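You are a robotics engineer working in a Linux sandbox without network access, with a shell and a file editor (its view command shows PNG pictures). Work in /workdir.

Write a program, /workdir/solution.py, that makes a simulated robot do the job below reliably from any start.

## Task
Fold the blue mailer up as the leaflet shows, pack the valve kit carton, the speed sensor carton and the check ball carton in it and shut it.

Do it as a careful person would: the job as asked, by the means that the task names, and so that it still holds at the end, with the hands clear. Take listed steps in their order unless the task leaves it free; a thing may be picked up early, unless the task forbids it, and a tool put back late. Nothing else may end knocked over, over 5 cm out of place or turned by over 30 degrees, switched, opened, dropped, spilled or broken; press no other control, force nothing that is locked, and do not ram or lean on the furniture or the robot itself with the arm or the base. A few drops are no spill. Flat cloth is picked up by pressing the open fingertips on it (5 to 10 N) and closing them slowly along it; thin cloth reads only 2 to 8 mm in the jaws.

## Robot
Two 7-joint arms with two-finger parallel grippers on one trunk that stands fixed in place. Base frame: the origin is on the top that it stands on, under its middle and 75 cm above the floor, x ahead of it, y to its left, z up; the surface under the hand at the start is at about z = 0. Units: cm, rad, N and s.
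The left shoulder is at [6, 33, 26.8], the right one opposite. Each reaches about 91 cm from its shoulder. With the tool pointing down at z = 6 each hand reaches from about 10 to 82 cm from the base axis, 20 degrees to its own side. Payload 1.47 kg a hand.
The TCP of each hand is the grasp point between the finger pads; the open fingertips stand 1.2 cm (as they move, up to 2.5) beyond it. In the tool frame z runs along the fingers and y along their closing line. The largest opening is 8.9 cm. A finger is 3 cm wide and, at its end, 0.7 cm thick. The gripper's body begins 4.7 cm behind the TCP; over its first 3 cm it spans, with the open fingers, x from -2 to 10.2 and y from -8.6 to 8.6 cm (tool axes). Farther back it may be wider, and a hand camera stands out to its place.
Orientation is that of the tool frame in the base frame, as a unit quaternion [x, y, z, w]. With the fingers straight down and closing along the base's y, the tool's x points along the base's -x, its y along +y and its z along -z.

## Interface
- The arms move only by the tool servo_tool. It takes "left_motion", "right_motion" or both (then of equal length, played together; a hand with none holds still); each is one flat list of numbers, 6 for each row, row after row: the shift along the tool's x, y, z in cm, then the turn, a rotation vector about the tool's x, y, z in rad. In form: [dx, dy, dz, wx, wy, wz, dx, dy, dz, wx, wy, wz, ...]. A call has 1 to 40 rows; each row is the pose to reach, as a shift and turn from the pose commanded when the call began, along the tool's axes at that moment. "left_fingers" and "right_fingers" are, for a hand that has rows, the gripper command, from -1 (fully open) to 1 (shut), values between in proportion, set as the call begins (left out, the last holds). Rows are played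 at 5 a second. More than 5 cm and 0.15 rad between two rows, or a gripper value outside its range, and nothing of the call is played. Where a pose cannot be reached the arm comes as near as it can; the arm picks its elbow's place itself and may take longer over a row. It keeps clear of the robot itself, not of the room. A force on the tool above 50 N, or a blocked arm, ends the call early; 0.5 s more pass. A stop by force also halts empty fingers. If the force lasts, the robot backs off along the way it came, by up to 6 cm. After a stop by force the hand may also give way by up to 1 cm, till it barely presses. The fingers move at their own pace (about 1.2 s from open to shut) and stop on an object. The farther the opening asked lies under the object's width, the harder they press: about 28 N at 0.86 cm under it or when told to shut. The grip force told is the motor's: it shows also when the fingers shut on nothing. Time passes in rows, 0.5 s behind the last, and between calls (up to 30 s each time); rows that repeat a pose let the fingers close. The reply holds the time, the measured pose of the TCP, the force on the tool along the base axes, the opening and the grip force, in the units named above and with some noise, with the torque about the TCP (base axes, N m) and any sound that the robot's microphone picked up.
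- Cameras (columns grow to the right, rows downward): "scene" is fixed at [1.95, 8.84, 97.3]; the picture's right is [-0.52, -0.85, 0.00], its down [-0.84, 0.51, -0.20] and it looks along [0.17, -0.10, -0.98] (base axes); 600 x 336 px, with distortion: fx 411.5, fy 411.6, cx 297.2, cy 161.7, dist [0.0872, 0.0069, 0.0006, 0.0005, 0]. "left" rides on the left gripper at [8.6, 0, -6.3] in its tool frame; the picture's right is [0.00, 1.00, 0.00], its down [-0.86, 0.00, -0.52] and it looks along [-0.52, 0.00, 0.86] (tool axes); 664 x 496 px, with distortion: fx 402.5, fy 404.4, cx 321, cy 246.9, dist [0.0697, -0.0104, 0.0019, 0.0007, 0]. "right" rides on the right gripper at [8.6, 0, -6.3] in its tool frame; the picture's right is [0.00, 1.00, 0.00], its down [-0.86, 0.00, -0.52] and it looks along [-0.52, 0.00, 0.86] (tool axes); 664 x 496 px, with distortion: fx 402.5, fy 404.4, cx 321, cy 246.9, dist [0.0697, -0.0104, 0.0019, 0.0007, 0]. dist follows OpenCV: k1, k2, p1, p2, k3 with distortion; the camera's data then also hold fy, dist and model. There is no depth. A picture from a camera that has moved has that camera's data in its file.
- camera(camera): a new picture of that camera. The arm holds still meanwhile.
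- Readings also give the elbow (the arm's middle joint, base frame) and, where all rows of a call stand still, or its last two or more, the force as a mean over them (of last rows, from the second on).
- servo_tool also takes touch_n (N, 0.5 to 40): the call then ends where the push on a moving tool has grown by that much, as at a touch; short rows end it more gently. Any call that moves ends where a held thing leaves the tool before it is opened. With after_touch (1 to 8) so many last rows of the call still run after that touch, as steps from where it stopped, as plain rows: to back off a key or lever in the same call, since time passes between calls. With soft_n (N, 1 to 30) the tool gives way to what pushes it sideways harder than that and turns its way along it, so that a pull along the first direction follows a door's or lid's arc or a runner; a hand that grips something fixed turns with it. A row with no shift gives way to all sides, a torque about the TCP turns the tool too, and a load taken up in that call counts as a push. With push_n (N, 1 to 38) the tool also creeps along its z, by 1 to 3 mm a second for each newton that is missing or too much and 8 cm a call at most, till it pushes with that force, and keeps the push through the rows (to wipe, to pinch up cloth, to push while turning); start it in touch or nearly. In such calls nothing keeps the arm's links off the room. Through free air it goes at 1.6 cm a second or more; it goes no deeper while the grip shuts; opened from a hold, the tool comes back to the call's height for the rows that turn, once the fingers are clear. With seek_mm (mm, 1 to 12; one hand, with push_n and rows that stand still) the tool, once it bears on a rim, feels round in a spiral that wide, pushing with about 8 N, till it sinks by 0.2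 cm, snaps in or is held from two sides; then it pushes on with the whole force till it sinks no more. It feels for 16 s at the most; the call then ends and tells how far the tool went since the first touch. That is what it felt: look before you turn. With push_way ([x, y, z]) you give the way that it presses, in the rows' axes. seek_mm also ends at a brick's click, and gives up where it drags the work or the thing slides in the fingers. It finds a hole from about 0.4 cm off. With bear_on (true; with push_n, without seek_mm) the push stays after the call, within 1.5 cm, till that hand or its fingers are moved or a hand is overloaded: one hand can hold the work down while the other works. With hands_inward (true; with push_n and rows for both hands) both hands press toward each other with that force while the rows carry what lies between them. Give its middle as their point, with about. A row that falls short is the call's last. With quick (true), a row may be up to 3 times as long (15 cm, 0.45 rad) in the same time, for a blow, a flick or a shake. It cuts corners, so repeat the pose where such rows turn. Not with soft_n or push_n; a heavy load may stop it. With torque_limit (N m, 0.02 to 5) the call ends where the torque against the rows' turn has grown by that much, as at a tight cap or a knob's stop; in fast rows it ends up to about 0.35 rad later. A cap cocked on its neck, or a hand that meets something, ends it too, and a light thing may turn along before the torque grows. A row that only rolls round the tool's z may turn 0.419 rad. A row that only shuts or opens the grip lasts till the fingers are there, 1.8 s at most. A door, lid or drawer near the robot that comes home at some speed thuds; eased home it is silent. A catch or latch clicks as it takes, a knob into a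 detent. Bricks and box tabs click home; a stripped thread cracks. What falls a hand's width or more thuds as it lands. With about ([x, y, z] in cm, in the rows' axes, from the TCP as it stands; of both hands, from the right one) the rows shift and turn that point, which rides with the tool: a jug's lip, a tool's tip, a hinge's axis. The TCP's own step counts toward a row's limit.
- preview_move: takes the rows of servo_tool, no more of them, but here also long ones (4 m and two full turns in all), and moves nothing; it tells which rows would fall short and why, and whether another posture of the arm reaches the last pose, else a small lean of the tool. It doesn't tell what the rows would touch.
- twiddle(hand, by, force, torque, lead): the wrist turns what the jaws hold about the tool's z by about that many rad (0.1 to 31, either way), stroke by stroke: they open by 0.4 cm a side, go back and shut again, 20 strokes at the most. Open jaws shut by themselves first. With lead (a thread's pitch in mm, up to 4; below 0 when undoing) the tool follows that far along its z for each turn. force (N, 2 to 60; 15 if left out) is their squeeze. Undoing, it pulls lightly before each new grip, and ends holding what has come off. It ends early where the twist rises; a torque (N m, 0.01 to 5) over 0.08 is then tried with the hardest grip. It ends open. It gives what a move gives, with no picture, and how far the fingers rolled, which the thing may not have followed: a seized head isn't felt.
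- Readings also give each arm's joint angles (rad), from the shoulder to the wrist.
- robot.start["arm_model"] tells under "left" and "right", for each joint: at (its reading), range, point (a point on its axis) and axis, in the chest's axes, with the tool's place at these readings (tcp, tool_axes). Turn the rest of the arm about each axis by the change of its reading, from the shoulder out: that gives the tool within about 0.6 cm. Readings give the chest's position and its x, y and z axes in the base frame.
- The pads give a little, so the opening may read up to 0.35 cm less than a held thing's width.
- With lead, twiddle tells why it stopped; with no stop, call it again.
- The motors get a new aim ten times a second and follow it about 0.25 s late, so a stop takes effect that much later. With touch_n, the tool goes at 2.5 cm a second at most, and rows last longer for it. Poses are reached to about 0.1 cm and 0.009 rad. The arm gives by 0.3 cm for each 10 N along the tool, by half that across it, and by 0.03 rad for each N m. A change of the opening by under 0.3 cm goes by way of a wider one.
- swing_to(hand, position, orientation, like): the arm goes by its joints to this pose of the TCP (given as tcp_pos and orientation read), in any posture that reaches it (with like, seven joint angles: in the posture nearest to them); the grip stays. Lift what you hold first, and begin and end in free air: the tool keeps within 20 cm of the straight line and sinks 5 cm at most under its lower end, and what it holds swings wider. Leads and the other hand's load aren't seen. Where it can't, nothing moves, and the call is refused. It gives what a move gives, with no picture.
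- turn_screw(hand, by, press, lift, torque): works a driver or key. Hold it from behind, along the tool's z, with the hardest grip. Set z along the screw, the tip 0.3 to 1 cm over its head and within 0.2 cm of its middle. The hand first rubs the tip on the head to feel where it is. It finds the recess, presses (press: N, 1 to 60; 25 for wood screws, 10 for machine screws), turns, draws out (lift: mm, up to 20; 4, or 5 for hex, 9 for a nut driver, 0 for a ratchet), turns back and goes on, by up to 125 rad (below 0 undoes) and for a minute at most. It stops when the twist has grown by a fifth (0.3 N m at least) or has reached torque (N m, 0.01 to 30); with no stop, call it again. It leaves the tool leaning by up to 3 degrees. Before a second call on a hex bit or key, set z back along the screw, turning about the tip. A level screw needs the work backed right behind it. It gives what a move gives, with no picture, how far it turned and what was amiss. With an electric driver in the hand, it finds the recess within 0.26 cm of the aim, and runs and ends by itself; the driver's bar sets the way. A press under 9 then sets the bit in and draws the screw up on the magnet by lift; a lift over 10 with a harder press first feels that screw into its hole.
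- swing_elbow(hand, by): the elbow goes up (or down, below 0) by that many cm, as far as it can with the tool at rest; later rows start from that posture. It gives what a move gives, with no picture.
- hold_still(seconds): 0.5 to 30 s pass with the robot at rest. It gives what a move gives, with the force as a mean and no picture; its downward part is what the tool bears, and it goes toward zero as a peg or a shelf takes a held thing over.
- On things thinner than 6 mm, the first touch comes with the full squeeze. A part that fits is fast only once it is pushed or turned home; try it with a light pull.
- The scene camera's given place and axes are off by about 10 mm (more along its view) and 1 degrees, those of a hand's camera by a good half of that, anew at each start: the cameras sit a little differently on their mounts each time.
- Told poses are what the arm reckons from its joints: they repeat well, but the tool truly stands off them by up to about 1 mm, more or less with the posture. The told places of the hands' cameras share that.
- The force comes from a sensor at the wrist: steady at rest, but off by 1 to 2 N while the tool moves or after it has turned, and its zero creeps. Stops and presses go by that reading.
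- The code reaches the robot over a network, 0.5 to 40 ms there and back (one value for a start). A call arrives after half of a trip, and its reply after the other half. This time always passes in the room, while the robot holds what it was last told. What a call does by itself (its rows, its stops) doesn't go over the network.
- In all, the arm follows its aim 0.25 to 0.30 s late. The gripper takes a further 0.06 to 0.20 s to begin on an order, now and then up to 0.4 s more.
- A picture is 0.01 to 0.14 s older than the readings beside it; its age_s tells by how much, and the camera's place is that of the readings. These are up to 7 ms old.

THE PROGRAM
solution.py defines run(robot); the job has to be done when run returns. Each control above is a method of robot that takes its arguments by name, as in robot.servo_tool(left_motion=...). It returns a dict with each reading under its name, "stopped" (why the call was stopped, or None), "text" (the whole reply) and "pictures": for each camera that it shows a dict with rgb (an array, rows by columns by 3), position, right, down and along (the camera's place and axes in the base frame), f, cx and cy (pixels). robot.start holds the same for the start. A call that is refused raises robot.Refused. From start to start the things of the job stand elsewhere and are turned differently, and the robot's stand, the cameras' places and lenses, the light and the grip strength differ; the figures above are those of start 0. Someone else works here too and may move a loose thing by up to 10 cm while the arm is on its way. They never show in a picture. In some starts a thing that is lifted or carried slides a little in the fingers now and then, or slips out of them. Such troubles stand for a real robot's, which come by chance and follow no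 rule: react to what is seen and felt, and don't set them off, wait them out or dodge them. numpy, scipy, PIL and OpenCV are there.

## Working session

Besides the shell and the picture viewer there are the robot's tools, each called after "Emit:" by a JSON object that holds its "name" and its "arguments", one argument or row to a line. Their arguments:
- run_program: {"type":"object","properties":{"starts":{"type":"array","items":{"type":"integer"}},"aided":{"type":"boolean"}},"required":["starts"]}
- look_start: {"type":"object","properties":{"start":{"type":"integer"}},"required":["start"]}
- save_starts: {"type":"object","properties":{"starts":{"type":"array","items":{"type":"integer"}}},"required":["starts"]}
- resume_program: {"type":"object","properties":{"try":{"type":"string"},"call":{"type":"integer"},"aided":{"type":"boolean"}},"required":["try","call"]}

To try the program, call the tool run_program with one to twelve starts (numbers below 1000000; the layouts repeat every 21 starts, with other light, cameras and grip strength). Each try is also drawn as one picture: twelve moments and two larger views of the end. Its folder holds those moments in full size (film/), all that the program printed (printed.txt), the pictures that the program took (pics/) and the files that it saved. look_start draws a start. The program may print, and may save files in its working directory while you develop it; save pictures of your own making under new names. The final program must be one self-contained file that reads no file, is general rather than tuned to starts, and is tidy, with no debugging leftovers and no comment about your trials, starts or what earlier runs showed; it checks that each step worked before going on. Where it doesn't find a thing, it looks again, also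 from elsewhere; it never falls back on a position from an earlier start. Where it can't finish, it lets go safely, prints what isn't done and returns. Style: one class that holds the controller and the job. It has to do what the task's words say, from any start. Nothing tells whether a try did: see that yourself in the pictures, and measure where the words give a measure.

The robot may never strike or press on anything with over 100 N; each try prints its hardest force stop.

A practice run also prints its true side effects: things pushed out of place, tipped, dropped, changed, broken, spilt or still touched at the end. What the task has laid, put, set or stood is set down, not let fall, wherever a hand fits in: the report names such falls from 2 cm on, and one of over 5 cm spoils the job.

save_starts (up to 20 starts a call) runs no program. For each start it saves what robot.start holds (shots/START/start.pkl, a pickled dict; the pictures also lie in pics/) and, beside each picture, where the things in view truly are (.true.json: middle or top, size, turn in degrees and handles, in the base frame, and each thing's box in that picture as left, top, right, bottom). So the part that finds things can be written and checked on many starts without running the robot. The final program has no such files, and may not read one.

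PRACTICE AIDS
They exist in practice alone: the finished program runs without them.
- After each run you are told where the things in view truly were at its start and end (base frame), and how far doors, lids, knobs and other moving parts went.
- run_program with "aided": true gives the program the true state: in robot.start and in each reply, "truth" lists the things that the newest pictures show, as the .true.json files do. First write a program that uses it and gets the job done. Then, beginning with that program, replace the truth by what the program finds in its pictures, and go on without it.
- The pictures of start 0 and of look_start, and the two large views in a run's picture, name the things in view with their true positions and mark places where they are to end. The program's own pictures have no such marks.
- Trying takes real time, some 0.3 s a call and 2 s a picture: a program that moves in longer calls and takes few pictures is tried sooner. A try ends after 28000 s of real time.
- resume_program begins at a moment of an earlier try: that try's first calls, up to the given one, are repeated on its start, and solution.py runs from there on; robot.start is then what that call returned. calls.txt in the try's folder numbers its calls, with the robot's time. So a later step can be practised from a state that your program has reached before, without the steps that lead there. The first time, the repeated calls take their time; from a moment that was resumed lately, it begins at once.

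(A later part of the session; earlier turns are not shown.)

Emit:
{"name": "run_program", "arguments": {
  "starts": [63,64,65,66,67,68,69,70,71,72,73,74],
  "aided": true
}}

```text
start 63: the program ran to its end; ended at 526 s after 253 calls; force stops 0; side effects: none; picture: runs/074_start63/film.png
truly, at the start (base frame, cm): blue mailer middle [13.0, -0.9, 0.2], turned -92.0 degrees; valve kit carton middle [23.6, 23.8, 0.9], turned -110.0 degrees; blue mailer inside top [13.4, -0.9, 0.3], turned -92.0 degrees; speed sensor carton middle [32.5, -20.9, 0.9], turned 63.0 degrees; check ball carton middle [23.1, -22.9, 0.8], turned 168.0 degrees; leaflet middle [51.6, 3.6, 13.3], turned -95.0 degrees; blue mailer tuck flap middle [38.0, -1.7, 0.2], turned to 0.0 degrees (shut 90.0, open 0.0); blue mailer left lid wing middle [30.3, 9.1, 0.2], turned to 0.0 degrees (shut 90.0, open 0.0); blue mailer lid middle [29.9, -1.4, 0.2], turned to 0.0 degrees (shut 90.0, open 0.0); blue mailer left back ear middle [21.8, 10.2, 0.2], turned to -0.0 degrees (shut 90.0, open 0.0); blue mailer back wall middle [21.6, -1.2, 0.2], turned to -0.0 degrees (shut 90.0, open 0.0); blue mailer right lid wing middle [29.6, -11.9, 0.2], turned to 0.0 degrees (shut 90.0, open 0.0); blue mailer left outer wall middle [13.4, 11.6, 0.2], turned to 0.0 degrees (shut 90.0, open 0.0); blue mailer left wall top middle [13.5, 15.1, 0.2], turned to -0.0 degrees (shut 90.0, open 0.0); blue mailer left inner wall middle [13.6, 18.5, 0.2], turned to -0.0 degrees (shut 90.0, open 0.0); blue mailer right back ear middle [21.0, -12.5, 0.2], turned to -0.0 degrees (shut 90.0, open 0.0)
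truly, at the end (base frame, cm): blue mailer middle [29.6, 5.5, 0.2], turned -88.0 degrees; valve kit carton middle [34.5, 35.3, 0.9], turned -120.0 degrees; blue mailer inside top [30.0, 5.5, 0.3], turned -88.0 degrees; speed sensor carton middle [33.2, -33.4, 0.9], turned 30.0 degrees; check ball carton middle [27.1, -38.0, 0.8], turned -150.0 degrees; blue mailer tuck flap middle [37.7, 5.9, 19.5], turned to 4.1 degrees (shut 90.0, open 0.0); blue mailer left lid wing middle [36.3, 16.3, 11.6], turned to -0.0 degrees (shut 90.0, open 0.0); blue mailer right lid wing middle [37.1, -4.7, 11.6], turned to 0.1 degrees (shut 90.0, open 0.0); blue mailer lid middle [36.7, 5.8, 11.6], turned to 0.5 degrees (shut 90.0, open 0.0); blue mailer right inner wall middle [30.2, -9.8, 5.8], turned to 47.5 degrees (shut 90.0, open 0.0); blue mailer right back ear middle [33.6, -4.0, 3.5], turned to 73.0 degrees (shut 90.0, open 0.0); blue mailer left back ear middle [32.7, 15.2, 3.5], turned to 76.3 degrees (shut 90.0, open 0.0); blue mailer right front ear middle [26.7, -4.2, 3.3], turned to 73.9 degrees (shut 90.0, open 0.0); blue mailer left front ear middle [25.9, 14.9, 3.3], turned to 76.9 degrees (shut 90.0, open 0.0); blue mailer right wall top middle [30.2, -10.0, 2.5], turned to 30.9 degrees (shut 90.0, open 0.0); blue mailer front wall middle [24.0, 5.3, 3.3], turned to 86.8 degrees (shut 90.0, open 0.0)
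truly, parts that move: blue mailer tuck flap turns from 90 (shut) to 0 (open) degrees: 0 at the start, 0 to 89.6 on the way, 4.1 at the end; blue mailer left lid wing turns from 90 (shut) to 0 (open) degrees: 0 at the start, -0.1 to 0.2 on the way, -0 at the end; blue mailer lid turns from 90 (shut) to 0 (open) degrees: 0 at the start, -0.1 to 4.2 on the way, 0.5 at the end; blue mailer left back ear turns from 90 (shut) to 0 (open) degrees: -0 at the start, -28.9 to 148.3 on the way, 76.3 at the end; blue mailer back wall turns from 90 (shut) to 0 (open) degrees: -0 at the start, -0 to 148 on the way, 81.1 at the end; blue mailer right lid wing turns from 90 (shut) to 0 (open) degrees: 0 at the start, 0 to 0.6 on the way, 0.1 at the end; blue mailer left outer wall turns from 90 (shut) to 0 (open) degrees: 0 at the start, 0 to 1 on the way, 0.7 at the end; blue mailer left wall top turns from 90 (shut) to 0 (open) degrees: -0 at the start, -0 to 0.1 on the way, 0.1 at the end
Stopped: the tabs of the right side wall did not click home. Not done: fold the right side wall, fold the left side wall, pack the valve kit carton, pack the speed sensor carton, pack the check ball carton, fold the wings and the flap, shut the lid.

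start 64: the program ran to its end; ended at 764 s after 393 calls; force stops 0; side effects: none; picture: runs/074_start64/film.png
truly, at the start (base frame, cm): blue mailer middle [12.8, 11.1, 0.2], turned -93.0 degrees; valve kit carton middle [35.3, 51.9, 0.9], turned -10.0 degrees; blue mailer inside top [13.2, 11.1, 0.3], turned -93.0 degrees; speed sensor carton middle [9.3, -19.6, 0.9], turned -83.0 degrees; check ball carton middle [17.1, -22.8, 0.8], turned -149.0 degrees; leaflet middle [51.4, 17.5, 13.3], turned -92.0 degrees; blue mailer left lid wing middle [30.3, 20.6, 0.2], turned to 0.0 degrees (shut 90.0, open 0.0); blue mailer tuck flap middle [37.7, 9.6, 0.2], turned to 0.0 degrees (shut 90.0, open 0.0); blue mailer right lid wing middle [29.1, -0.4, 0.2], turned to 0.0 degrees (shut 90.0, open 0.0); blue mailer left back ear middle [21.8, 21.9, 0.2], turned to -0.0 degrees (shut 90.0, open 0.0); blue mailer lid middle [29.7, 10.1, 0.2], turned to 0.0 degrees (shut 90.0, open 0.0); blue mailer left inner wall middle [13.9, 30.5, 0.2], turned to -0.0 degrees (shut 90.0, open 0.0); blue mailer right back ear middle [20.5, -0.8, 0.2], turned to -0.0 degrees (shut 90.0, open 0.0); blue mailer left wall top middle [13.7, 27.0, 0.2], turned to -0.0 degrees (shut 90.0, open 0.0); blue mailer back wall middle [21.3, 10.6, 0.2], turned to -0.0 degrees (shut 90.0, open 0.0); blue mailer left outer wall middle [13.5, 23.6, 0.2], turned to 0.0 degrees (shut 90.0, open 0.0)
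truly, at the end (base frame, cm): blue mailer left wall top middle [25.1, 8.6, 6.5], turned to 81.1 degrees (shut 90.0, open 0.0); blue mailer left lid wing middle [25.1, 7.6, 3.9], turned to 94.3 degrees (shut 90.0, open 0.0); blue mailer lid middle [24.8, -0.4, 6.2], turned to 91.3 degrees (shut 90.0, open 0.0); blue mailer left inner wall middle [25.1, 8.2, 3.5], turned to 98.2 degrees (shut 90.0, open 0.0); blue mailer left outer wall middle [25.1, 9.0, 3.3], turned to 89.6 degrees (shut 90.0, open 0.0); blue mailer right wall top middle [24.5, -9.4, 6.5], turned to 80.3 degrees (shut 90.0, open 0.0); blue mailer front wall middle [19.3, -0.2, 3.3], turned to 89.1 degrees (shut 90.0, open 0.0); blue mailer tuck flap middle [19.6, -0.2, 3.2], turned to 88.3 degrees (shut 90.0, open 0.0); blue mailer right outer wall middle [24.5, -9.7, 3.3], turned to 89.6 degrees (shut 90.0, open 0.0); blue mailer right lid wing middle [24.6, -8.3, 3.9], turned to 96.8 degrees (shut 90.0, open 0.0); blue mailer right inner wall middle [24.5, -9.0, 3.5], turned to 99.0 degrees (shut 90.0, open 0.0); blue mailer right front ear middle [21.4, -9.3, 3.2], turned to 89.5 degrees (shut 90.0, open 0.0); blue mailer back wall middle [30.1, -0.6, 3.3], turned to 91.2 degrees (shut 90.0, open 0.0); leaflet middle [51.4, 17.5, 13.3], turned -92.0 degrees
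truly, parts that move: blue mailer left lid wing turns from 90 (shut) to 0 (open) degrees: 0 at the start, 0 to 172 on the way, 94.3 at the end; blue mailer tuck flap turns from 90 (shut) to 0 (open) degrees: 0 at the start, -0.1 to 114 on the way, 88.3 at the end; blue mailer right lid wing turns from 90 (shut) to 0 (open) degrees: 0 at the start, 0 to 172 on the way, 96.8 at the end; blue mailer left back ear turns from 90 (shut) to 0 (open) degrees: -0 at the start, -28.6 to 150 on the way, 89.5 at the end; blue mailer lid turns from 90 (shut) to 0 (open) degrees: 0 at the start, -0.6 to 91.3 on the way, 91.3 at the end; blue mailer left inner wall turns from 90 (shut) to 0 (open) degrees: -0 at the start, -0 to 110 on the way, 98.2 at the end; blue mailer right back ear turns from 90 (shut) to 0 (open) degrees: -0 at the start, -28.6 to 146.3 on the way, 89.5 at the end; blue mailer left wall top turns from 90 (shut) to 0 (open) degrees: -0 at the start, -0 to 95 on the way, 81.1 at the end

start 65: the program ran to its end; ended at 755 s after 383 calls; force stops 0; side effects: none; picture: runs/074_start65/film.png
truly, at the start (base frame, cm): blue mailer middle [11.5, 16.3, 0.2], turned -101.0 degrees; valve kit carton middle [28.3, 40.2, 0.9], turned 177.0 degrees; blue mailer inside top [11.9, 16.3, 0.3], turned -101.0 degrees; speed sensor carton middle [31.8, -6.4, 0.9], turned -177.0 degrees; check ball carton middle [7.5, -21.1, 0.8], turned 20.0 degrees; leaflet middle [50.9, 8.9, 13.3], turned -86.0 degrees; blue mailer tuck flap middle [36.0, 11.5, 0.2], turned to 0.0 degrees (shut 90.0, open 0.0); blue mailer lid middle [28.2, 13.1, 0.2], turned to 0.0 degrees (shut 90.0, open 0.0); blue mailer right lid wing middle [26.1, 2.7, 0.2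], turned to 0.0 degrees (shut 90.0, open 0.0); blue mailer left lid wing middle [30.2, 23.4, 0.2], turned to 0.0 degrees (shut 90.0, open 0.0); blue mailer back wall middle [19.9, 14.7, 0.2], turned to -0.0 degrees (shut 90.0, open 0.0); blue mailer right back ear middle [17.6, 3.6, 0.2], turned to -0.0 degrees (shut 90.0, open 0.0); blue mailer left back ear middle [22.0, 25.9, 0.2], turned to -0.0 degrees (shut 90.0, open 0.0); blue mailer right outer wall middle [9.1, 4.1, 0.2], turned to 0.0 degrees (shut 90.0, open 0.0); blue mailer right wall top middle [8.4, 0.7, 0.2], turned to -0.0 degrees (shut 90.0, open 0.0); blue mailer left outer wall middle [14.0, 28.6, 0.2], turned to 0.0 degrees (shut 90.0, open 0.0)
truly, at the end (base frame, cm): blue mailer left wall top middle [25.9, 8.8, 6.5], turned to 80.6 degrees (shut 90.0, open 0.0); blue mailer left lid wing middle [25.9, 7.8, 3.9], turned to 95.0 degrees (shut 90.0, open 0.0); blue mailer lid middle [25.5, -0.2, 6.2], turned to 91.3 degrees (shut 90.0, open 0.0); blue mailer left inner wall middle [25.8, 8.4, 3.5], turned to 98.6 degrees (shut 90.0, open 0.0); blue mailer left outer wall middle [25.9, 9.1, 3.3], turned to 89.6 degrees (shut 90.0, open 0.0); blue mailer right wall top middle [25.2, -9.2, 6.5], turned to 80.7 degrees (shut 90.0, open 0.0); blue mailer front wall middle [20.1, 0.0, 3.3], turned to 89.1 degrees (shut 90.0, open 0.0); blue mailer tuck flap middle [20.4, 0.0, 3.2], turned to 88.3 degrees (shut 90.0, open 0.0); blue mailer right outer wall middle [25.2, -9.6, 3.3], turned to 89.6 degrees (shut 90.0, open 0.0); blue mailer right lid wing middle [25.3, -8.1, 3.9], turned to 98.3 degrees (shut 90.0, open 0.0); blue mailer right inner wall middle [25.2, -8.8, 3.5], turned to 98.5 degrees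 (shut 90.0, open 0.0); blue mailer right front ear middle [22.1, -9.1, 3.2], turned to 89.5 degrees (shut 90.0, open 0.0); blue mailer back wall middle [30.9, -0.4, 3.3], turned to 91.2 degrees (shut 90.0, open 0.0); leaflet middle [50.9, 8.9, 13.3], turned -86.0 degrees
truly, parts that move: blue mailer tuck flap turns from 90 (shut) to 0 (open) degrees: 0 at the start, 0 to 113.7 on the way, 88.3 at the end; blue mailer lid turns from 90 (shut) to 0 (open) degrees: 0 at the start, -0.8 to 91.3 on the way, 91.3 at the end; blue mailer right lid wing turns from 90 (shut) to 0 (open) degrees: 0 at the start, 0 to 172 on the way, 98.3 at the end; blue mailer left lid wing turns from 90 (shut) to 0 (open) degrees: 0 at the start, 0 to 172 on the way, 95 at the end; blue mailer back wall turns from 90 (shut) to 0 (open) degrees: -0 at the start, -0 to 147.9 on the way, 91.2 at the end; blue mailer right back ear turns from 90 (shut) to 0 (open) degrees: -0 at the start, -28.6 to 147.1 on the way, 89.5 at the end; blue mailer left back ear turns from 90 (shut) to 0 (open) degrees: -0 at the start, -28.6 to 145.5 on the way, 89.5 at the end; blue mailer right outer wall turns from 90 (shut) to 0 (open) degrees: 0 at the start, 0 to 90.4 on the way, 89.6 at the end

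start 66: the program ran to its end; ended at 742 s after 386 calls; force stops 0; side effects: none; picture: runs/074_start66/film.png
truly, at the start (base frame, cm): blue mailer middle [7.4, -16.5, 0.2], turned -98.0 degrees; valve kit carton middle [37.7, 21.1, 0.9], turned 109.0 degrees; blue mailer inside top [7.8, -16.5, 0.3], turned -98.0 degrees; speed sensor carton middle [24.8, -39.0, 0.9], turned -95.0 degrees; check ball carton middle [12.5, -48.0, 0.8], turned 12.0 degrees; leaflet middle [50.1, -7.0, 13.3], turned -93.0 degrees; blue mailer left lid wing middle [25.7, -8.5, 0.2], turned to 0.0 degrees (shut 90.0, open 0.0); blue mailer tuck flap middle [32.1, -20.1, 0.2], turned to 0.0 degrees (shut 90.0, open 0.0); blue mailer lid middle [24.2, -18.9, 0.2], turned to 0.0 degrees (shut 90.0, open 0.0); blue mailer left back ear middle [17.4, -6.4, 0.2], turned to 0.0 degrees (shut 90.0, open 0.0); blue mailer back wall middle [15.9, -17.7, 0.2], turned to -0.0 degrees (shut 90.0, open 0.0); blue mailer left wall top middle [9.7, -0.7, 0.2], turned to -0.0 degrees (shut 90.0, open 0.0); blue mailer left inner wall middle [10.2, 2.7, 0.2], turned to -0.0 degrees (shut 90.0, open 0.0); blue mailer left outer wall middle [9.2, -4.1, 0.2], turned to 0.0 degrees (shut 90.0, open 0.0)
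truly, at the end (base frame, cm): blue mailer left wall top middle [25.7, 9.1, 6.5], turned to 80.8 degrees (shut 90.0, open 0.0); blue mailer left lid wing middle [25.8, 8.0, 3.9], turned to 94.9 degrees (shut 90.0, open 0.0); blue mailer lid middle [25.4, 0.0, 6.2], turned to 91.3 degrees (shut 90.0, open 0.0); blue mailer left inner wall middle [25.7, 8.7, 3.5], turned to 98.5 degrees (shut 90.0, open 0.0); blue mailer left front ear middle [22.6, 9.2, 3.2], turned to 89.5 degrees (shut 90.0, open 0.0); blue mailer left outer wall middle [25.7, 9.4, 3.3], turned to 89.6 degrees (shut 90.0, open 0.0); blue mailer right wall top middle [25.0, -9.0, 6.5], turned to 79.9 degrees (shut 90.0, open 0.0); blue mailer front wall middle [19.9, 0.3, 3.3], turned to 89.1 degrees (shut 90.0, open 0.0); blue mailer tuck flap middle [20.2, 0.3, 3.2], turned to 88.3 degrees (shut 90.0, open 0.0); blue mailer right outer wall middle [25.0, -9.3, 3.3], turned to 89.6 degrees (shut 90.0, open 0.0); blue mailer right lid wing middle [25.1, -7.9, 3.9], turned to 95.8 degrees (shut 90.0, open 0.0); blue mailer right inner wall middle [25.0, -8.6, 3.5], turned to 99.3 degrees (shut 90.0, open 0.0); blue mailer right front ear middle [21.9, -8.8, 3.2], turned to 89.5 degrees (shut 90.0, open 0.0); blue mailer back wall middle [30.7, -0.2, 3.3], turned to 91.2 degrees (shut 90.0, open 0.0); leaflet middle [50.1, -7.0, 13.3], turned -93.0 degrees
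truly, parts that move: blue mailer left lid wing turns from 90 (shut) to 0 (open) degrees: 0 at the start, 0 to 172 on the way, 94.9 at the end; blue mailer tuck flap turns from 90 (shut) to 0 (open) degrees: 0 at the start, 0 to 117.2 on the way, 88.3 at the end; blue mailer lid turns from 90 (shut) to 0 (open) degrees: 0 at the start, -1 to 91.3 on the way, 91.3 at the end; blue mailer left back ear turns from 90 (shut) to 0 (open) degrees: 0 at the start, -30.1 to 151 on the way, 89.5 at the end; blue mailer back wall turns from 90 (shut) to 0 (open) degrees: -0 at the start, -0.1 to 148.3 on the way, 91.2 at the end; blue mailer left wall top turns from 90 (shut) to 0 (open) degrees: -0 at the start, -0 to 93.9 on the way, 80.8 at the end; blue mailer left inner wall turns from 90 (shut) to 0 (open) degrees: -0 at the start, -0 to 109.9 on the way, 98.5 at the end; blue mailer left outer wall turns from 90 (shut) to 0 (open) degrees: 0 at the start, 0 to 90.4 on the way, 89.6 at the end

start 67: the program ran to its end; ended at 883 s after 451 calls; force stops 0; side effects: none; picture: runs/074_start67/film.png
truly, at the start (base frame, cm): blue mailer middle [11.3, 15.6, 0.2], turned -97.0 degrees; valve kit carton middle [24.6, 45.2, 0.9], turned 72.0 degrees; blue mailer inside top [11.7, 15.5, 0.3], turned -97.0 degrees; speed sensor carton middle [13.0, -15.2, 0.9], turned -73.0 degrees; check ball carton middle [28.3, -10.8, 0.8], turned 61.0 degrees; leaflet middle [51.6, 21.7, 13.3], turned -91.0 degrees; blue mailer tuck flap middle [36.1, 12.6, 0.2], turned to 0.0 degrees (shut 90.0, open 0.0); blue mailer right lid wing middle [26.9, 3.1, 0.2], turned to 0.0 degrees (shut 90.0, open 0.0); blue mailer lid middle [28.1, 13.5, 0.2], turned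 to 0.0 degrees (shut 90.0, open 0.0); blue mailer left lid wing middle [29.4, 24.0, 0.2], turned to 0.0 degrees (shut 90.0, open 0.0); blue mailer right back ear middle [18.3, 3.3, 0.2], turned to -0.0 degrees (shut 90.0, open 0.0); blue mailer back wall middle [19.8, 14.5, 0.2], turned to -0.0 degrees (shut 90.0, open 0.0); blue mailer left back ear middle [21.0, 25.9, 0.2], turned to -0.0 degrees (shut 90.0, open 0.0); blue mailer left inner wall middle [13.6, 34.8, 0.2], turned to -0.0 degrees (shut 90.0, open 0.0); blue mailer left wall top middle [13.2, 31.4, 0.2], turned to -0.0 degrees (shut 90.0, open 0.0); blue mailer right outer wall middle [9.8, 3.2, 0.2], turned to 0.0 degrees (shut 90.0, open 0.0)
truly, at the end (base frame, cm): blue mailer middle [25.0, -0.4, 0.2], turned -94.0 degrees; blue mailer left wall top middle [25.6, 8.6, 6.5], turned to 81.0 degrees (shut 90.0, open 0.0); blue mailer left lid wing middle [25.6, 7.5, 3.9], turned to 95.0 degrees (shut 90.0, open 0.0); blue mailer lid middle [25.0, -0.4, 6.2], turned to 91.3 degrees (shut 90.0, open 0.0); blue mailer left inner wall middle [25.5, 8.2, 3.5], turned to 98.3 degrees (shut 90.0, open 0.0); blue mailer left front ear middle [22.5, 8.8, 3.2], turned to 89.5 degrees (shut 90.0, open 0.0); blue mailer left outer wall middle [25.6, 8.9, 3.3], turned to 89.6 degrees (shut 90.0, open 0.0); blue mailer right wall top middle [24.3, -9.4, 6.5], turned to 81.4 degrees (shut 90.0, open 0.0); blue mailer front wall middle [19.5, -0.1, 3.3], turned to 89.1 degrees (shut 90.0, open 0.0); blue mailer tuck flap middle [19.8, -0.1, 3.2], turned to 88.3 degrees (shut 90.0, open 0.0); blue mailer right outer wall middle [24.3, -9.8, 3.3], turned to 89.6 degrees (shut 90.0, open 0.0); blue mailer right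 lid wing middle [24.5, -8.3, 3.9], turned to 97.8 degrees (shut 90.0, open 0.0); blue mailer right inner wall middle [24.4, -9.1, 3.5], turned to 97.9 degrees (shut 90.0, open 0.0); blue mailer right front ear middle [21.3, -9.2, 3.2], turned to 89.5 degrees (shut 90.0, open 0.0); blue mailer back wall middle [30.3, -0.8, 3.3], turned to 91.2 degrees (shut 90.0, open 0.0); leaflet middle [51.6, 21.7, 13.3], turned -91.0 degrees
truly, parts that move: blue mailer tuck flap turns from 90 (shut) to 0 (open) degrees: 0 at the start, 0 to 112.1 on the way, 88.3 at the end; blue mailer right lid wing turns from 90 (shut) to 0 (open) degrees: 0 at the start, 0 to 172 on the way, 97.8 at the end; blue mailer lid turns from 90 (shut) to 0 (open) degrees: 0 at the start, -0.8 to 91.3 on the way, 91.3 at the end; blue mailer left lid wing turns from 90 (shut) to 0 (open) degrees: 0 at the start, 0 to 172 on the way, 95 at the end; blue mailer right back ear turns from 90 (shut) to 0 (open) degrees: -0 at the start, -31.2 to 146.6 on the way, 89.5 at the end; blue mailer back wall turns from 90 (shut) to 0 (open) degrees: -0 at the start, -0.1 to 148.6 on the way, 91.2 at the end; blue mailer left back ear turns from 90 (shut) to 0 (open) degrees: -0 at the start, -31.2 to 147.8 on the way, 89.5 at the end; blue mailer left inner wall turns from 90 (shut) to 0 (open) degrees: -0 at the start, -0 to 109.9 on the way, 98.3 at the end

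start 68: the program ran to its end; ended at 751 s after 382 calls; force stops 0; side effects: none; picture: runs/074_start68/film.png
truly, at the start (base frame, cm): blue mailer middle [12.0, 14.6, 0.2], turned -98.0 degrees; valve kit carton middle [31.0, 44.3, 0.9], turned 118.0 degrees; blue mailer inside top [12.4, 14.5, 0.3], turned -98.0 degrees; speed sensor carton middle [25.7, -13.6, 0.9], turned -97.0 degrees; check ball carton middle [8.6, -13.8, 0.8], turned -161.0 degrees; leaflet middle [50.5, 15.9, 13.3], turned -83.0 degrees; blue mailer tuck flap middle [36.8, 11.1, 0.2], turned to 0.0 degrees (shut 90.0, open 0.0); blue mailer lid middle [28.8, 12.2, 0.2], turned to 0.0 degrees (shut 90.0, open 0.0); blue mailer right lid wing middle [27.4, 1.8, 0.2], turned to 0.0 degrees (shut 90.0, open 0.0); blue mailer left lid wing middle [30.3, 22.7, 0.2], turned to 0.0 degrees (shut 90.0, open 0.0); blue mailer back wall middle [20.5, 13.4, 0.2], turned to -0.0 degrees (shut 90.0, open 0.0); blue mailer right back ear middle [18.8, 2.2, 0.2], turned to -0.0 degrees (shut 90.0, open 0.0); blue mailer left back ear middle [21.9, 24.7, 0.2], turned to -0.0 degrees (shut 90.0, open 0.0); blue mailer right outer wall middle [10.3, 2.2, 0.2], turned to 0.0 degrees (shut 90.0, open 0.0); blue mailer right wall top middle [9.8, -1.2, 0.2], turned to -0.0 degrees (shut 90.0, open 0.0); blue mailer right inner wall middle [9.3, -4.6, 0.2], turned to -0.0 degrees (shut 90.0, open 0.0)
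truly, at the end (base frame, cm): blue mailer left wall top middle [24.8, 8.7, 6.5], turned to 80.7 degrees (shut 90.0, open 0.0); blue mailer left lid wing middle [24.9, 7.7, 3.9], turned to 94.7 degrees (shut 90.0, open 0.0); blue mailer lid middle [24.7, -0.3, 6.2], turned to 91.3 degrees (shut 90.0, open 0.0); blue mailer left inner wall middle [24.8, 8.3, 3.5], turned to 98.6 degrees (shut 90.0, open 0.0); blue mailer left outer wall middle [24.8, 9.1, 3.3], turned to 89.6 degrees (shut 90.0, open 0.0); blue mailer right wall top middle [24.5, -9.3, 6.5], turned to 81.7 degrees (shut 90.0, open 0.0); blue mailer front wall middle [19.2, -0.2, 3.3], turned to 89.1 degrees (shut 90.0, open 0.0); blue mailer tuck flap middle [19.5, -0.2, 3.2], turned to 88.3 degrees (shut 90.0, open 0.0); blue mailer right outer wall middle [24.5, -9.6, 3.3], turned to 89.6 degrees (shut 90.0, open 0.0); blue mailer right lid wing middle [24.6, -8.2, 3.9], turned to 98.2 degrees (shut 90.0, open 0.0); blue mailer right inner wall middle [24.5, -8.9, 3.5], turned to 97.5 degrees (shut 90.0, open 0.0); blue mailer right front ear middle [21.4, -9.2, 3.2], turned to 89.5 degrees (shut 90.0, open 0.0); blue mailer back wall middle [30.0, -0.4, 3.3], turned to 91.2 degrees (shut 90.0, open 0.0); leaflet middle [50.5, 15.9, 13.3], turned -83.0 degrees
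truly, parts that move: blue mailer tuck flap turns from 90 (shut) to 0 (open) degrees: 0 at the start, -0.1 to 114.5 on the way, 88.3 at the end; blue mailer lid turns from 90 (shut) to 0 (open) degrees: 0 at the start, -0.9 to 91.3 on the way, 91.3 at the end; blue mailer right lid wing turns from 90 (shut) to 0 (open) degrees: 0 at the start, 0 to 172 on the way, 98.2 at the end; blue mailer left lid wing turns from 90 (shut) to 0 (open) degrees: 0 at the start, 0 to 172 on the way, 94.7 at the end; blue mailer back wall turns from 90 (shut) to 0 (open) degrees: -0 at the start, -0 to 148.4 on the way, 91.2 at the end; blue mailer right back ear turns from 90 (shut) to 0 (open) degrees: -0 at the start, -30.3 to 148.2 on the way, 89.5 at the end; blue mailer left back ear turns from 90 (shut) to 0 (open) degrees: -0 at the start, -30.3 to 145.7 on the way, 89.5 at the end; blue mailer right outer wall turns from 90 (shut) to 0 (open) degrees: 0 at the start, 0 to 90.4 on the way, 89.6 at the end

start 69: the program ran to its end; ended at 791 s after 408 calls; force stops 0; side effects: none; picture: runs/074_start69/film.png
truly, at the start (base frame, cm): blue mailer middle [6.3, 16.8, 0.2], turned -80.0 degrees; valve kit carton middle [35.0, 42.3, 0.9], turned -87.0 degrees; blue mailer inside top [6.7, 16.9, 0.3], turned -80.0 degrees; speed sensor carton middle [15.9, -14.0, 0.9], turned -92.0 degrees; check ball carton middle [37.2, -18.1, 0.8], turned 159.0 degrees; leaflet middle [51.7, 25.2, 13.3], turned -94.0 degrees; blue mailer right lid wing middle [24.8, 9.3, 0.2], turned to 0.0 degrees (shut 90.0, open 0.0); blue mailer tuck flap middle [30.9, 21.1, 0.2], turned to 0.0 degrees (shut 90.0, open 0.0); blue mailer left lid wing middle [21.3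, 30.1, 0.2], turned to 0.0 degrees (shut 90.0, open 0.0); blue mailer lid middle [23.0, 19.7, 0.2], turned to 0.0 degrees (shut 90.0, open 0.0)
truly, at the end (base frame, cm): blue mailer middle [25.2, 0.0, 0.2], turned -92.0 degrees; blue mailer left wall top middle [25.6, 9.0, 6.5], turned to 80.9 degrees (shut 90.0, open 0.0); blue mailer left lid wing middle [25.6, 8.0, 3.9], turned to 94.0 degrees (shut 90.0, open 0.0); blue mailer lid middle [25.3, 0.0, 6.2], turned to 91.3 degrees (shut 90.0, open 0.0); blue mailer left inner wall middle [25.5, 8.6, 3.5], turned to 98.4 degrees (shut 90.0, open 0.0); blue mailer left front ear middle [22.5, 9.1, 3.2], turned to 89.5 degrees (shut 90.0, open 0.0); blue mailer left outer wall middle [25.6, 9.3, 3.3], turned to 89.6 degrees (shut 90.0, open 0.0); blue mailer right wall top middle [24.9, -9.0, 6.5], turned to 80.0 degrees (shut 90.0, open 0.0); blue mailer front wall middle [19.8, 0.2, 3.3], turned to 89.1 degrees (shut 90.0, open 0.0); blue mailer tuck flap middle [20.1, 0.2, 3.2], turned to 88.3 degrees (shut 90.0, open 0.0); blue mailer right outer wall middle [24.9, -9.3, 3.3], turned to 89.6 degrees (shut 90.0, open 0.0); blue mailer right lid wing middle [25.1, -7.9, 3.9], turned to 97.7 degrees (shut 90.0, open 0.0); blue mailer right inner wall middle [24.9, -8.6, 3.5], turned to 99.3 degrees (shut 90.0, open 0.0); blue mailer right front ear middle [21.9, -8.9, 3.2], turned to 89.5 degrees (shut 90.0, open 0.0); blue mailer back wall middle [30.6, -0.2, 3.3], turned to 91.2 degrees (shut 90.0, open 0.0); leaflet middle [51.7, 25.2, 13.3], turned -94.0 degrees
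truly, parts that move: blue mailer right lid wing turns from 90 (shut) to 0 (open) degrees: 0 at the start, 0 to 172 on the way, 97.7 at the end; blue mailer tuck flap turns from 90 (shut) to 0 (open) degrees: 0 at the start, -0.1 to 114 on the way, 88.3 at the end; blue mailer left lid wing turns from 90 (shut) to 0 (open) degrees: 0 at the start, -0.1 to 172 on the way, 94 at the end; blue mailer lid turns from 90 (shut) to 0 (open) degrees: 0 at the start, -0.8 to 91.3 on the way, 91.3 at the end; blue mailer left back ear turns from 90 (shut) to 0 (open) degrees: -0 at the start, -30.2 to 148.6 on the way, 89.5 at the end; blue mailer left inner wall turns from 90 (shut) to 0 (open) degrees: -0 at the start, -0 to 109.5 on the way, 98.4 at the end; blue mailer left outer wall turns from 90 (shut) to 0 (open) degrees: 0 at the start, 0 to 90.4 on the way, 89.6 at the end; blue mailer back wall turns from 90 (shut) to 0 (open) degrees: -0 at the start, -0.1 to 148.4 on the way, 91.2 at the end

start 70: the program ran to its end; ended at 789 s after 392 calls; force stops 0; side effects: none; picture: runs/074_start70/film.png
truly, at the start (base frame, cm): blue mailer middle [9.5, 15.9, 0.2], turned -95.0 degrees; blue mailer inside top [9.9, 15.9, 0.3], turned -95.0 degrees; speed sensor carton middle [22.1, -14.0, 0.9], turned 170.0 degrees; check ball carton middle [1.0, -13.1, 0.8], turned -116.0 degrees; leaflet middle [50.9, 19.8, 13.3], turned -95.0 degrees; blue mailer tuck flap middle [34.4, 13.7, 0.2], turned to 0.0 degrees (shut 90.0, open 0.0); blue mailer right lid wing middle [25.4, 3.9, 0.2], turned to 0.0 degrees (shut 90.0, open 0.0); blue mailer left lid wing middle [27.3, 24.9, 0.2], turned to 0.0 degrees (shut 90.0, open 0.0); blue mailer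 lid middle [26.4, 14.4, 0.2], turned to 0.0 degrees (shut 90.0, open 0.0); blue mailer left back ear middle [18.9, 26.5, 0.2], turned to -0.0 degrees (shut 90.0, open 0.0); blue mailer right back ear middle [16.9, 3.8, 0.2], turned to -0.0 degrees (shut 90.0, open 0.0); blue mailer left inner wall middle [11.2, 35.2, 0.2], turned to -0.0 degrees (shut 90.0, open 0.0); blue mailer back wall middle [18.0, 15.1, 0.2], turned to -0.0 degrees (shut 90.0, open 0.0)
truly, at the end (base frame, cm): blue mailer left wall top middle [25.1, 8.5, 6.5], turned to 80.9 degrees (shut 90.0, open 0.0); blue mailer left lid wing middle [25.2, 7.4, 3.9], turned to 95.1 degrees (shut 90.0, open 0.0); blue mailer lid middle [24.9, -0.6, 6.2], turned to 91.2 degrees (shut 90.0, open 0.0); blue mailer left inner wall middle [25.1, 8.1, 3.5], turned to 98.4 degrees (shut 90.0, open 0.0); blue mailer left outer wall middle [25.1, 8.8, 3.3], turned to 89.6 degrees (shut 90.0, open 0.0); blue mailer right wall top middle [24.6, -9.6, 6.5], turned to 81.3 degrees (shut 90.0, open 0.0); blue mailer front wall middle [19.4, -0.4, 3.3], turned to 89.1 degrees (shut 90.0, open 0.0); blue mailer tuck flap middle [19.7, -0.4, 3.2], turned to 88.4 degrees (shut 90.0, open 0.0); blue mailer right outer wall middle [24.5, -9.9, 3.3], turned to 89.6 degrees (shut 90.0, open 0.0); blue mailer right lid wing middle [24.7, -8.4, 3.9], turned to 98.3 degrees (shut 90.0, open 0.0); blue mailer right inner wall middle [24.6, -9.2, 3.5], turned to 98.0 degrees (shut 90.0, open 0.0); blue mailer right front ear middle [21.5, -9.5, 3.2], turned to 89.5 degrees (shut 90.0, open 0.0); blue mailer back wall middle [30.2, -0.7, 3.3], turned to 91.2 degrees (shut 90.0, open 0.0); leaflet middle [50.9, 19.8, 13.3], turned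 -95.0 degrees
truly, parts that move: blue mailer tuck flap turns from 90 (shut) to 0 (open) degrees: 0 at the start, -0.1 to 114.3 on the way, 88.4 at the end; blue mailer right lid wing turns from 90 (shut) to 0 (open) degrees: 0 at the start, 0 to 172 on the way, 98.3 at the end; blue mailer left lid wing turns from 90 (shut) to 0 (open) degrees: 0 at the start, -0.2 to 172 on the way, 95.1 at the end; blue mailer lid turns from 90 (shut) to 0 (open) degrees: 0 at the start, -0.7 to 91.3 on the way, 91.2 at the end; blue mailer left back ear turns from 90 (shut) to 0 (open) degrees: -0 at the start, -32.2 to 146.2 on the way, 89.5 at the end; blue mailer right back ear turns from 90 (shut) to 0 (open) degrees: -0 at the start, -32.2 to 147.9 on the way, 89.5 at the end; blue mailer left inner wall turns from 90 (shut) to 0 (open) degrees: -0 at the start, -0 to 109.7 on the way, 98.4 at the end; blue mailer back wall turns from 90 (shut) to 0 (open) degrees: -0 at the start, -0 to 148.8 on the way, 91.2 at the end

start 71: the program ran to its end; ended at 771 s after 393 calls; force stops 0; side effects: none; picture: runs/074_start71/film.png
truly, at the start (base frame, cm): blue mailer middle [5.9, -16.9, 0.2], turned -78.0 degrees; valve kit carton middle [25.3, 8.0, 0.9], turned 21.0 degrees; blue mailer inside top [6.3, -16.9, 0.3], turned -78.0 degrees; speed sensor carton middle [18.5, -43.2, 0.9], turned 104.0 degrees; check ball carton middle [28.2, -38.7, 0.8], turned -108.0 degrees; leaflet middle [49.6, -12.9, 13.3], turned -96.0 degrees; blue mailer tuck flap middle [30.3, -11.9, 0.2], turned to 0.0 degrees (shut 90.0, open 0.0); blue mailer left lid wing middle [20.4, -3.2, 0.2], turned to 0.0 degrees (shut 90.0, open 0.0); blue mailer lid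 middle [22.5, -13.5, 0.2], turned to 0.0 degrees (shut 90.0, open 0.0)
truly, at the end (base frame, cm): blue mailer middle [24.5, -0.3, 0.2], turned -92.0 degrees; blue mailer left wall top middle [24.8, 8.7, 6.5], turned to 81.0 degrees (shut 90.0, open 0.0); blue mailer left lid wing middle [24.6, 7.7, 5.1], turned to 95.5 degrees (shut 90.0, open 0.0); blue mailer lid middle [24.8, -0.3, 7.4], turned to 79.8 degrees (shut 90.0, open 0.0); blue mailer left inner wall middle [24.8, 8.4, 3.5], turned to 98.2 degrees (shut 90.0, open 0.0); blue mailer left outer wall middle [24.8, 9.1, 3.3], turned to 89.6 degrees (shut 90.0, open 0.0); blue mailer right wall top middle [24.3, -9.3, 6.5], turned to 78.4 degrees (shut 90.0, open 0.0); blue mailer tuck flap middle [19.6, -0.2, 5.6], turned to 98.0 degrees (shut 90.0, open 0.0); blue mailer right lid wing middle [24.2, -8.1, 5.2], turned to 98.7 degrees (shut 90.0, open 0.0); blue mailer front wall middle [19.1, -0.1, 3.3], turned to 90.0 degrees (shut 90.0, open 0.0); blue mailer right outer wall middle [24.3, -9.6, 3.3], turned to 89.7 degrees (shut 90.0, open 0.0); blue mailer right inner wall middle [24.3, -8.9, 3.5], turned to 100.8 degrees (shut 90.0, open 0.0); blue mailer back wall middle [30.0, -0.4, 3.3], turned to 89.7 degrees (shut 90.0, open 0.0); leaflet middle [49.8, -12.7, 13.3], turned -95.0 degrees
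truly, parts that move: blue mailer tuck flap turns from 90 (shut) to 0 (open) degrees: 0 at the start, 0 to 109.1 on the way, 98 at the end; blue mailer left lid wing turns from 90 (shut) to 0 (open) degrees: 0 at the start, 0 to 172 on the way, 95.5 at the end; blue mailer lid turns from 90 (shut) to 0 (open) degrees: 0 at the start, -0.8 to 80 on the way, 79.8 at the end; blue mailer right lid wing turns from 90 (shut) to 0 (open) degrees: 0 at the start, 0 to 172 on the way, 98.7 at the end; blue mailer right back ear turns from 90 (shut) to 0 (open) degrees: -0 at the start, -30.9 to 146.6 on the way, 89.5 at the end; blue mailer back wall turns from 90 (shut) to 0 (open) degrees: -0 at the start, -0 to 148.7 on the way, 89.7 at the end; blue mailer right outer wall turns from 90 (shut) to 0 (open) degrees: 0 at the start, 0 to 90.4 on the way, 89.7 at the end; blue mailer right inner wall turns from 90 (shut) to 0 (open) degrees: -0 at the start, -0 to 109.5 on the way, 100.8 at the end
Stopped: something in the tray keeps the lid from going right down. Not done: shut the lid.

start 72: the program ran to its end; ended at 470 s after 227 calls; force stops 0; side effects: none; picture: runs/074_start72/film.png
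truly, at the start (base frame, cm): blue mailer middle [12.7, -15.6, 0.2], turned -80.0 degrees; valve kit carton middle [20.2, 16.1, 0.9], turned 125.0 degrees; blue mailer inside top [13.1, -15.5, 0.3], turned -80.0 degrees; speed sensor carton middle [31.6, -39.7, 0.9], turned 7.0 degrees; check ball carton middle [26.2, -32.6, 0.8], turned 164.0 degrees; leaflet middle [51.4, -7.9, 13.3], turned -94.0 degrees; blue mailer tuck flap middle [37.3, -11.2, 0.2], turned to 0.0 degrees (shut 90.0, open 0.0); blue mailer left lid wing middle [27.5, -2.3, 0.2], turned to 0.0 degrees (shut 90.0, open 0.0); blue mailer lid middle [29.4, -12.6, 0.2], turned to 0.0 degrees (shut 90.0, open 0.0); blue mailer left back ear middle [19.0, -2.9, 0.2], turned to -0.0 degrees (shut 90.0, open 0.0); blue mailer back wall middle [21.1, -14.1, 0.2], turned to -0.0 degrees (shut 90.0, open 0.0); blue mailer right lid wing middle [31.2, -23.0, 0.2], turned to 0.0 degrees (shut 90.0, open 0.0); blue mailer right inner wall middle [16.1, -34.7, 0.2], turned to -0.0 degrees (shut 90.0, open 0.0); blue mailer right wall top middle [15.5, -31.3, 0.2], turned to -0.0 degrees (shut 90.0, open 0.0); blue mailer right back ear middle [23.0, -25.3, 0.2], turned to -0.0 degrees (shut 90.0, open 0.0); blue mailer right outer wall middle [14.9, -27.9, 0.2], turned to 0.0 degrees (shut 90.0, open 0.0)
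truly, at the end (base frame, cm): blue mailer middle [29.2, 4.9, 0.2], turned -89.0 degrees; valve kit carton middle [34.7, 35.0, 0.9], turned -120.0 degrees; blue mailer inside top [29.6, 4.9, 0.3], turned -89.0 degrees; speed sensor carton middle [31.6, -39.7, 0.9], turned 7.0 degrees; check ball carton middle [26.2, -32.6, 0.8], turned 164.0 degrees; blue mailer tuck flap middle [36.4, 5.0, 19.6], turned to 4.3 degrees (shut 90.0, open 0.0); blue mailer left lid wing middle [35.7, 15.5, 11.7], turned to 0.0 degrees (shut 90.0, open 0.0); blue mailer right lid wing middle [35.9, -5.6, 11.7], turned to 0.1 degrees (shut 90.0, open 0.0); blue mailer lid middle [35.8, 5.0, 11.6], turned to 0.3 degrees (shut 90.0, open 0.0); blue mailer right inner wall middle [29.4, -9.7, 5.1], turned to 60.0 degrees (shut 90.0, open 0.0); blue mailer right front ear middle [25.8, -4.8, 3.4], turned to 75.0 degrees (shut 90.0, open 0.0); blue mailer left front ear middle [25.6, 14.4, 3.4], turned to 77.2 degrees (shut 90.0, open 0.0); blue mailer right back ear middle [32.7, -4.7, 3.4], turned to 73.8 degrees (shut 90.0, open 0.0); blue mailer left back ear middle [32.5, 14.5, 3.4], turned to 75.2 degrees (shut 90.0, open 0.0); blue mailer back wall middle [34.9, 4.9, 3.3], turned to 84.0 degrees (shut 90.0, open 0.0); blue mailer front wall middle [23.4, 4.8, 3.3], turned to 83.2 degrees (shut 90.0, open 0.0)
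truly, parts that move: blue mailer tuck flap turns from 90 (shut) to 0 (open) degrees: 0 at the start, 0 to 89.2 on the way, 4.3 at the end; blue mailer left lid wing turns from 90 (shut) to 0 (open) degrees: 0 at the start, 0 to 0.3 on the way, 0 at the end; blue mailer lid turns from 90 (shut) to 0 (open) degrees: 0 at the start, 0 to 4.8 on the way, 0.3 at the end; blue mailer left back ear turns from 90 (shut) to 0 (open) degrees: -0 at the start, -31.8 to 146 on the way, 75.2 at the end; blue mailer back wall turns from 90 (shut) to 0 (open) degrees: -0 at the start, -0 to 148.8 on the way, 84 at the end; blue mailer right lid wing turns from 90 (shut) to 0 (open) degrees: 0 at the start, 0 to 0.6 on the way, 0.1 at the end; blue mailer right inner wall turns from 90 (shut) to 0 (open) degrees: -0 at the start, -0 to 110.9 on the way, 60 at the end; blue mailer right wall top turns from 90 (shut) to 0 (open) degrees: -0 at the start, -0.4 to 75.5 on the way, 39.5 at the end
Stopped: the tabs of the right side wall did not click home. Not done: fold the right side wall, fold the left side wall, pack the valve kit carton, pack the speed sensor carton, pack the check ball carton, fold the wings and the flap, shut the lid.

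start 73: the program ran to its end; ended at 755 s after 387 calls; force stops 0; side effects: none; picture: runs/074_start73/film.png
truly, at the start (base frame, cm): blue mailer middle [9.3, -16.0, 0.2], turned -101.0 degrees; valve kit carton middle [29.1, 18.9, 0.9], turned -112.0 degrees; blue mailer inside top [9.7, -16.1, 0.3], turned -101.0 degrees; speed sensor carton middle [33.0, -44.5, 0.9], turned 6.0 degrees; check ball carton middle [40.2, -33.7, 0.8], turned 141.0 degrees; leaflet middle [50.0, 5.2, 13.3], turned -85.0 degrees; blue mailer right lid wing middle [24.1, -29.5, 0.2], turned to 0.0 degrees (shut 90.0, open 0.0); blue mailer right back ear middle [15.5, -28.8, 0.2], turned to -0.0 degrees (shut 90.0, open 0.0); blue mailer tuck flap middle [33.9, -20.7, 0.2], turned to 0.0 degrees (shut 90.0, open 0.0); blue mailer lid middle [26.0, -19.2, 0.2], turned to 0.0 degrees (shut 90.0, open 0.0); blue mailer left lid wing middle [27.9, -8.8, 0.2], turned to 0.0 degrees (shut 90.0, open 0.0); blue mailer back wall middle [17.7, -17.6, 0.2], turned to -0.0 degrees (shut 90.0, open 0.0); blue mailer left back ear middle [19.7, -6.4, 0.2], turned to 0.0 degrees (shut 90.0, open 0.0)
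truly, at the end (base frame, cm): blue mailer middle [24.9, 0.0, 0.2], turned -91.0 degrees; blue mailer left wall top middle [25.0, 9.0, 6.5], turned to 81.2 degrees (shut 90.0, open 0.0); blue mailer left lid wing middle [25.1, 8.0, 3.9], turned to 94.9 degrees (shut 90.0, open 0.0); blue mailer lid middle [24.9, 0.0, 6.2], turned to 91.3 degrees (shut 90.0, open 0.0); blue mailer left inner wall middle [25.0, 8.6, 3.5], turned to 98.0 degrees (shut 90.0, open 0.0); blue mailer left outer wall middle [25.0, 9.3, 3.3], turned to 89.6 degrees (shut 90.0, open 0.0); blue mailer right wall top middle [24.7, -9.1, 6.5], turned to 80.1 degrees (shut 90.0, open 0.0); blue mailer front wall middle [19.4, 0.1, 3.3], turned to 89.1 degrees (shut 90.0, open 0.0); blue mailer tuck flap middle [19.7, 0.1, 3.2], turned to 88.3 degrees (shut 90.0, open 0.0); blue mailer right outer wall middle [24.7, -9.4, 3.3], turned to 89.6 degrees (shut 90.0, open 0.0); blue mailer right lid wing middle [24.8, -7.9, 3.9], turned to 98.4 degrees (shut 90.0, open 0.0); blue mailer right inner wall middle [24.7, -8.7, 3.5], turned to 99.2 degrees (shut 90.0, open 0.0); blue mailer right front ear middle [21.7, -9.0, 3.2], turned to 89.5 degrees (shut 90.0, open 0.0); blue mailer back wall middle [30.2, -0.1, 3.3], turned to 91.2 degrees (shut 90.0, open 0.0); leaflet middle [50.0, 5.2, 13.3], turned -85.0 degrees
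truly, parts that move: blue mailer right lid wing turns from 90 (shut) to 0 (open) degrees: 0 at the start, 0 to 172 on the way, 98.4 at the end; blue mailer right back ear turns from 90 (shut) to 0 (open) degrees: -0 at the start, -30.8 to 148.3 on the way, 89.5 at the end; blue mailer tuck flap turns from 90 (shut) to 0 (open) degrees: 0 at the start, 0 to 115 on the way, 88.3 at the end; blue mailer lid turns from 90 (shut) to 0 (open) degrees: 0 at the start, -1 to 91.3 on the way, 91.3 at the end; blue mailer left lid wing turns from 90 (shut) to 0 (open) degrees: 0 at the start, -0.1 to 172 on the way, 94.9 at the end; blue mailer back wall turns from 90 (shut) to 0 (open) degrees: -0 at the start, -0.1 to 148.4 on the way, 91.2 at the end; blue mailer left back ear turns from 90 (shut) to 0 (open) degrees: 0 at the start, -30.8 to 148.3 on the way, 89.5 at the end; blue mailer left outer wall turns from 90 (shut) to 0 (open) degrees: 0 at the start, -0.1 to 90.4 on the way, 89.6 at the end

start 74: the program ran to its end; ended at 769 s after 400 calls; force stops 0; side effects: none; picture: runs/074_start74/film.png
truly, at the start (base frame, cm): blue mailer middle [4.5, -16.5, 0.2], turned -78.0 degrees; valve kit carton middle [28.7, 22.5, 0.9], turned 180.0 degrees; blue mailer inside top [4.9, -16.4, 0.3], turned -78.0 degrees; speed sensor carton middle [31.1, -30.3, 0.9], turned -170.0 degrees; check ball carton middle [22.6, -32.1, 0.8], turned 109.0 degrees; leaflet middle [52.7, 5.5, 13.3], turned -89.0 degrees; blue mailer tuck flap middle [28.9, -11.1, 0.2], turned to 0.0 degrees (shut 90.0, open 0.0); blue mailer lid middle [21.1, -12.8, 0.2], turned to 0.0 degrees (shut 90.0, open 0.0); blue mailer left lid wing middle [18.8, -2.6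, 0.2], turned to 0.0 degrees (shut 90.0, open 0.0); blue mailer right lid wing middle [23.3, -23.1, 0.2], turned to 0.0 degrees (shut 90.0, open 0.0); blue mailer back wall middle [12.9, -14.7, 0.2], turned to -0.0 degrees (shut 90.0, open 0.0); blue mailer left back ear middle [10.3, -3.6, 0.2], turned to 0.0 degrees (shut 90.0, open 0.0); blue mailer right back ear middle [15.2, -25.8, 0.2], turned to -0.0 degrees (shut 90.0, open 0.0)
truly, at the end (base frame, cm): blue mailer middle [25.1, -0.1, 0.2], turned -89.0 degrees; blue mailer left wall top middle [25.0, 8.9, 6.5], turned to 80.8 degrees (shut 90.0, open 0.0); blue mailer left lid wing middle [24.8, 7.9, 5.4], turned to 95.3 degrees (shut 90.0, open 0.0); blue mailer lid middle [25.4, -0.1, 7.6], turned to 77.0 degrees (shut 90.0, open 0.0); blue mailer left inner wall middle [25.0, 8.5, 3.5], turned to 98.4 degrees (shut 90.0, open 0.0); blue mailer tuck flap middle [20.2, -0.2, 6.0], turned to 99.9 degrees (shut 90.0, open 0.0); blue mailer left outer wall middle [25.0, 9.2, 3.3], turned to 89.6 degrees (shut 90.0, open 0.0); blue mailer right wall top middle [25.2, -9.1, 6.5], turned to 79.9 degrees (shut 90.0, open 0.0); blue mailer right lid wing middle [24.9, -8.0, 5.4], turned to 98.4 degrees (shut 90.0, open 0.0); blue mailer front wall middle [19.7, -0.2, 3.3], turned to 89.9 degrees (shut 90.0, open 0.0); blue mailer right outer wall middle [25.2, -9.5, 3.3], turned to 89.6 degrees (shut 90.0, open 0.0); blue mailer right inner wall middle [25.2, -8.8, 3.5], turned to 99.3 degrees (shut 90.0, open 0.0); blue mailer back wall middle [30.5, -0.1, 3.3], turned to 90.2 degrees (shut 90.0, open 0.0); leaflet middle [52.7, 5.5, 13.3], turned -89.0 degrees
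truly, parts that move: blue mailer tuck flap turns from 90 (shut) to 0 (open) degrees: 0 at the start, -0.2 to 115.6 on the way, 99.9 at the end; blue mailer lid turns from 90 (shut) to 0 (open) degrees: 0 at the start, -0.9 to 82.9 on the way, 77 at the end; blue mailer left lid wing turns from 90 (shut) to 0 (open) degrees: 0 at the start, 0 to 172 on the way, 95.3 at the end; blue mailer right lid wing turns from 90 (shut) to 0 (open) degrees: 0 at the start, 0 to 172 on the way, 98.4 at the end; blue mailer back wall turns from 90 (shut) to 0 (open) degrees: -0 at the start, -0 to 148.8 on the way, 90.2 at the end; blue mailer left back ear turns from 90 (shut) to 0 (open) degrees: 0 at the start, -31.6 to 148.6 on the way, 89.5 at the end; blue mailer right back ear turns from 90 (shut) to 0 (open) degrees: -0 at the start, -31.6 to 147 on the way, 89.5 at the end; blue mailer right outer wall turns from 90 (shut) to 0 (open) degrees: 0 at the start, 0 to 90.4 on the way, 89.6 at the end
```

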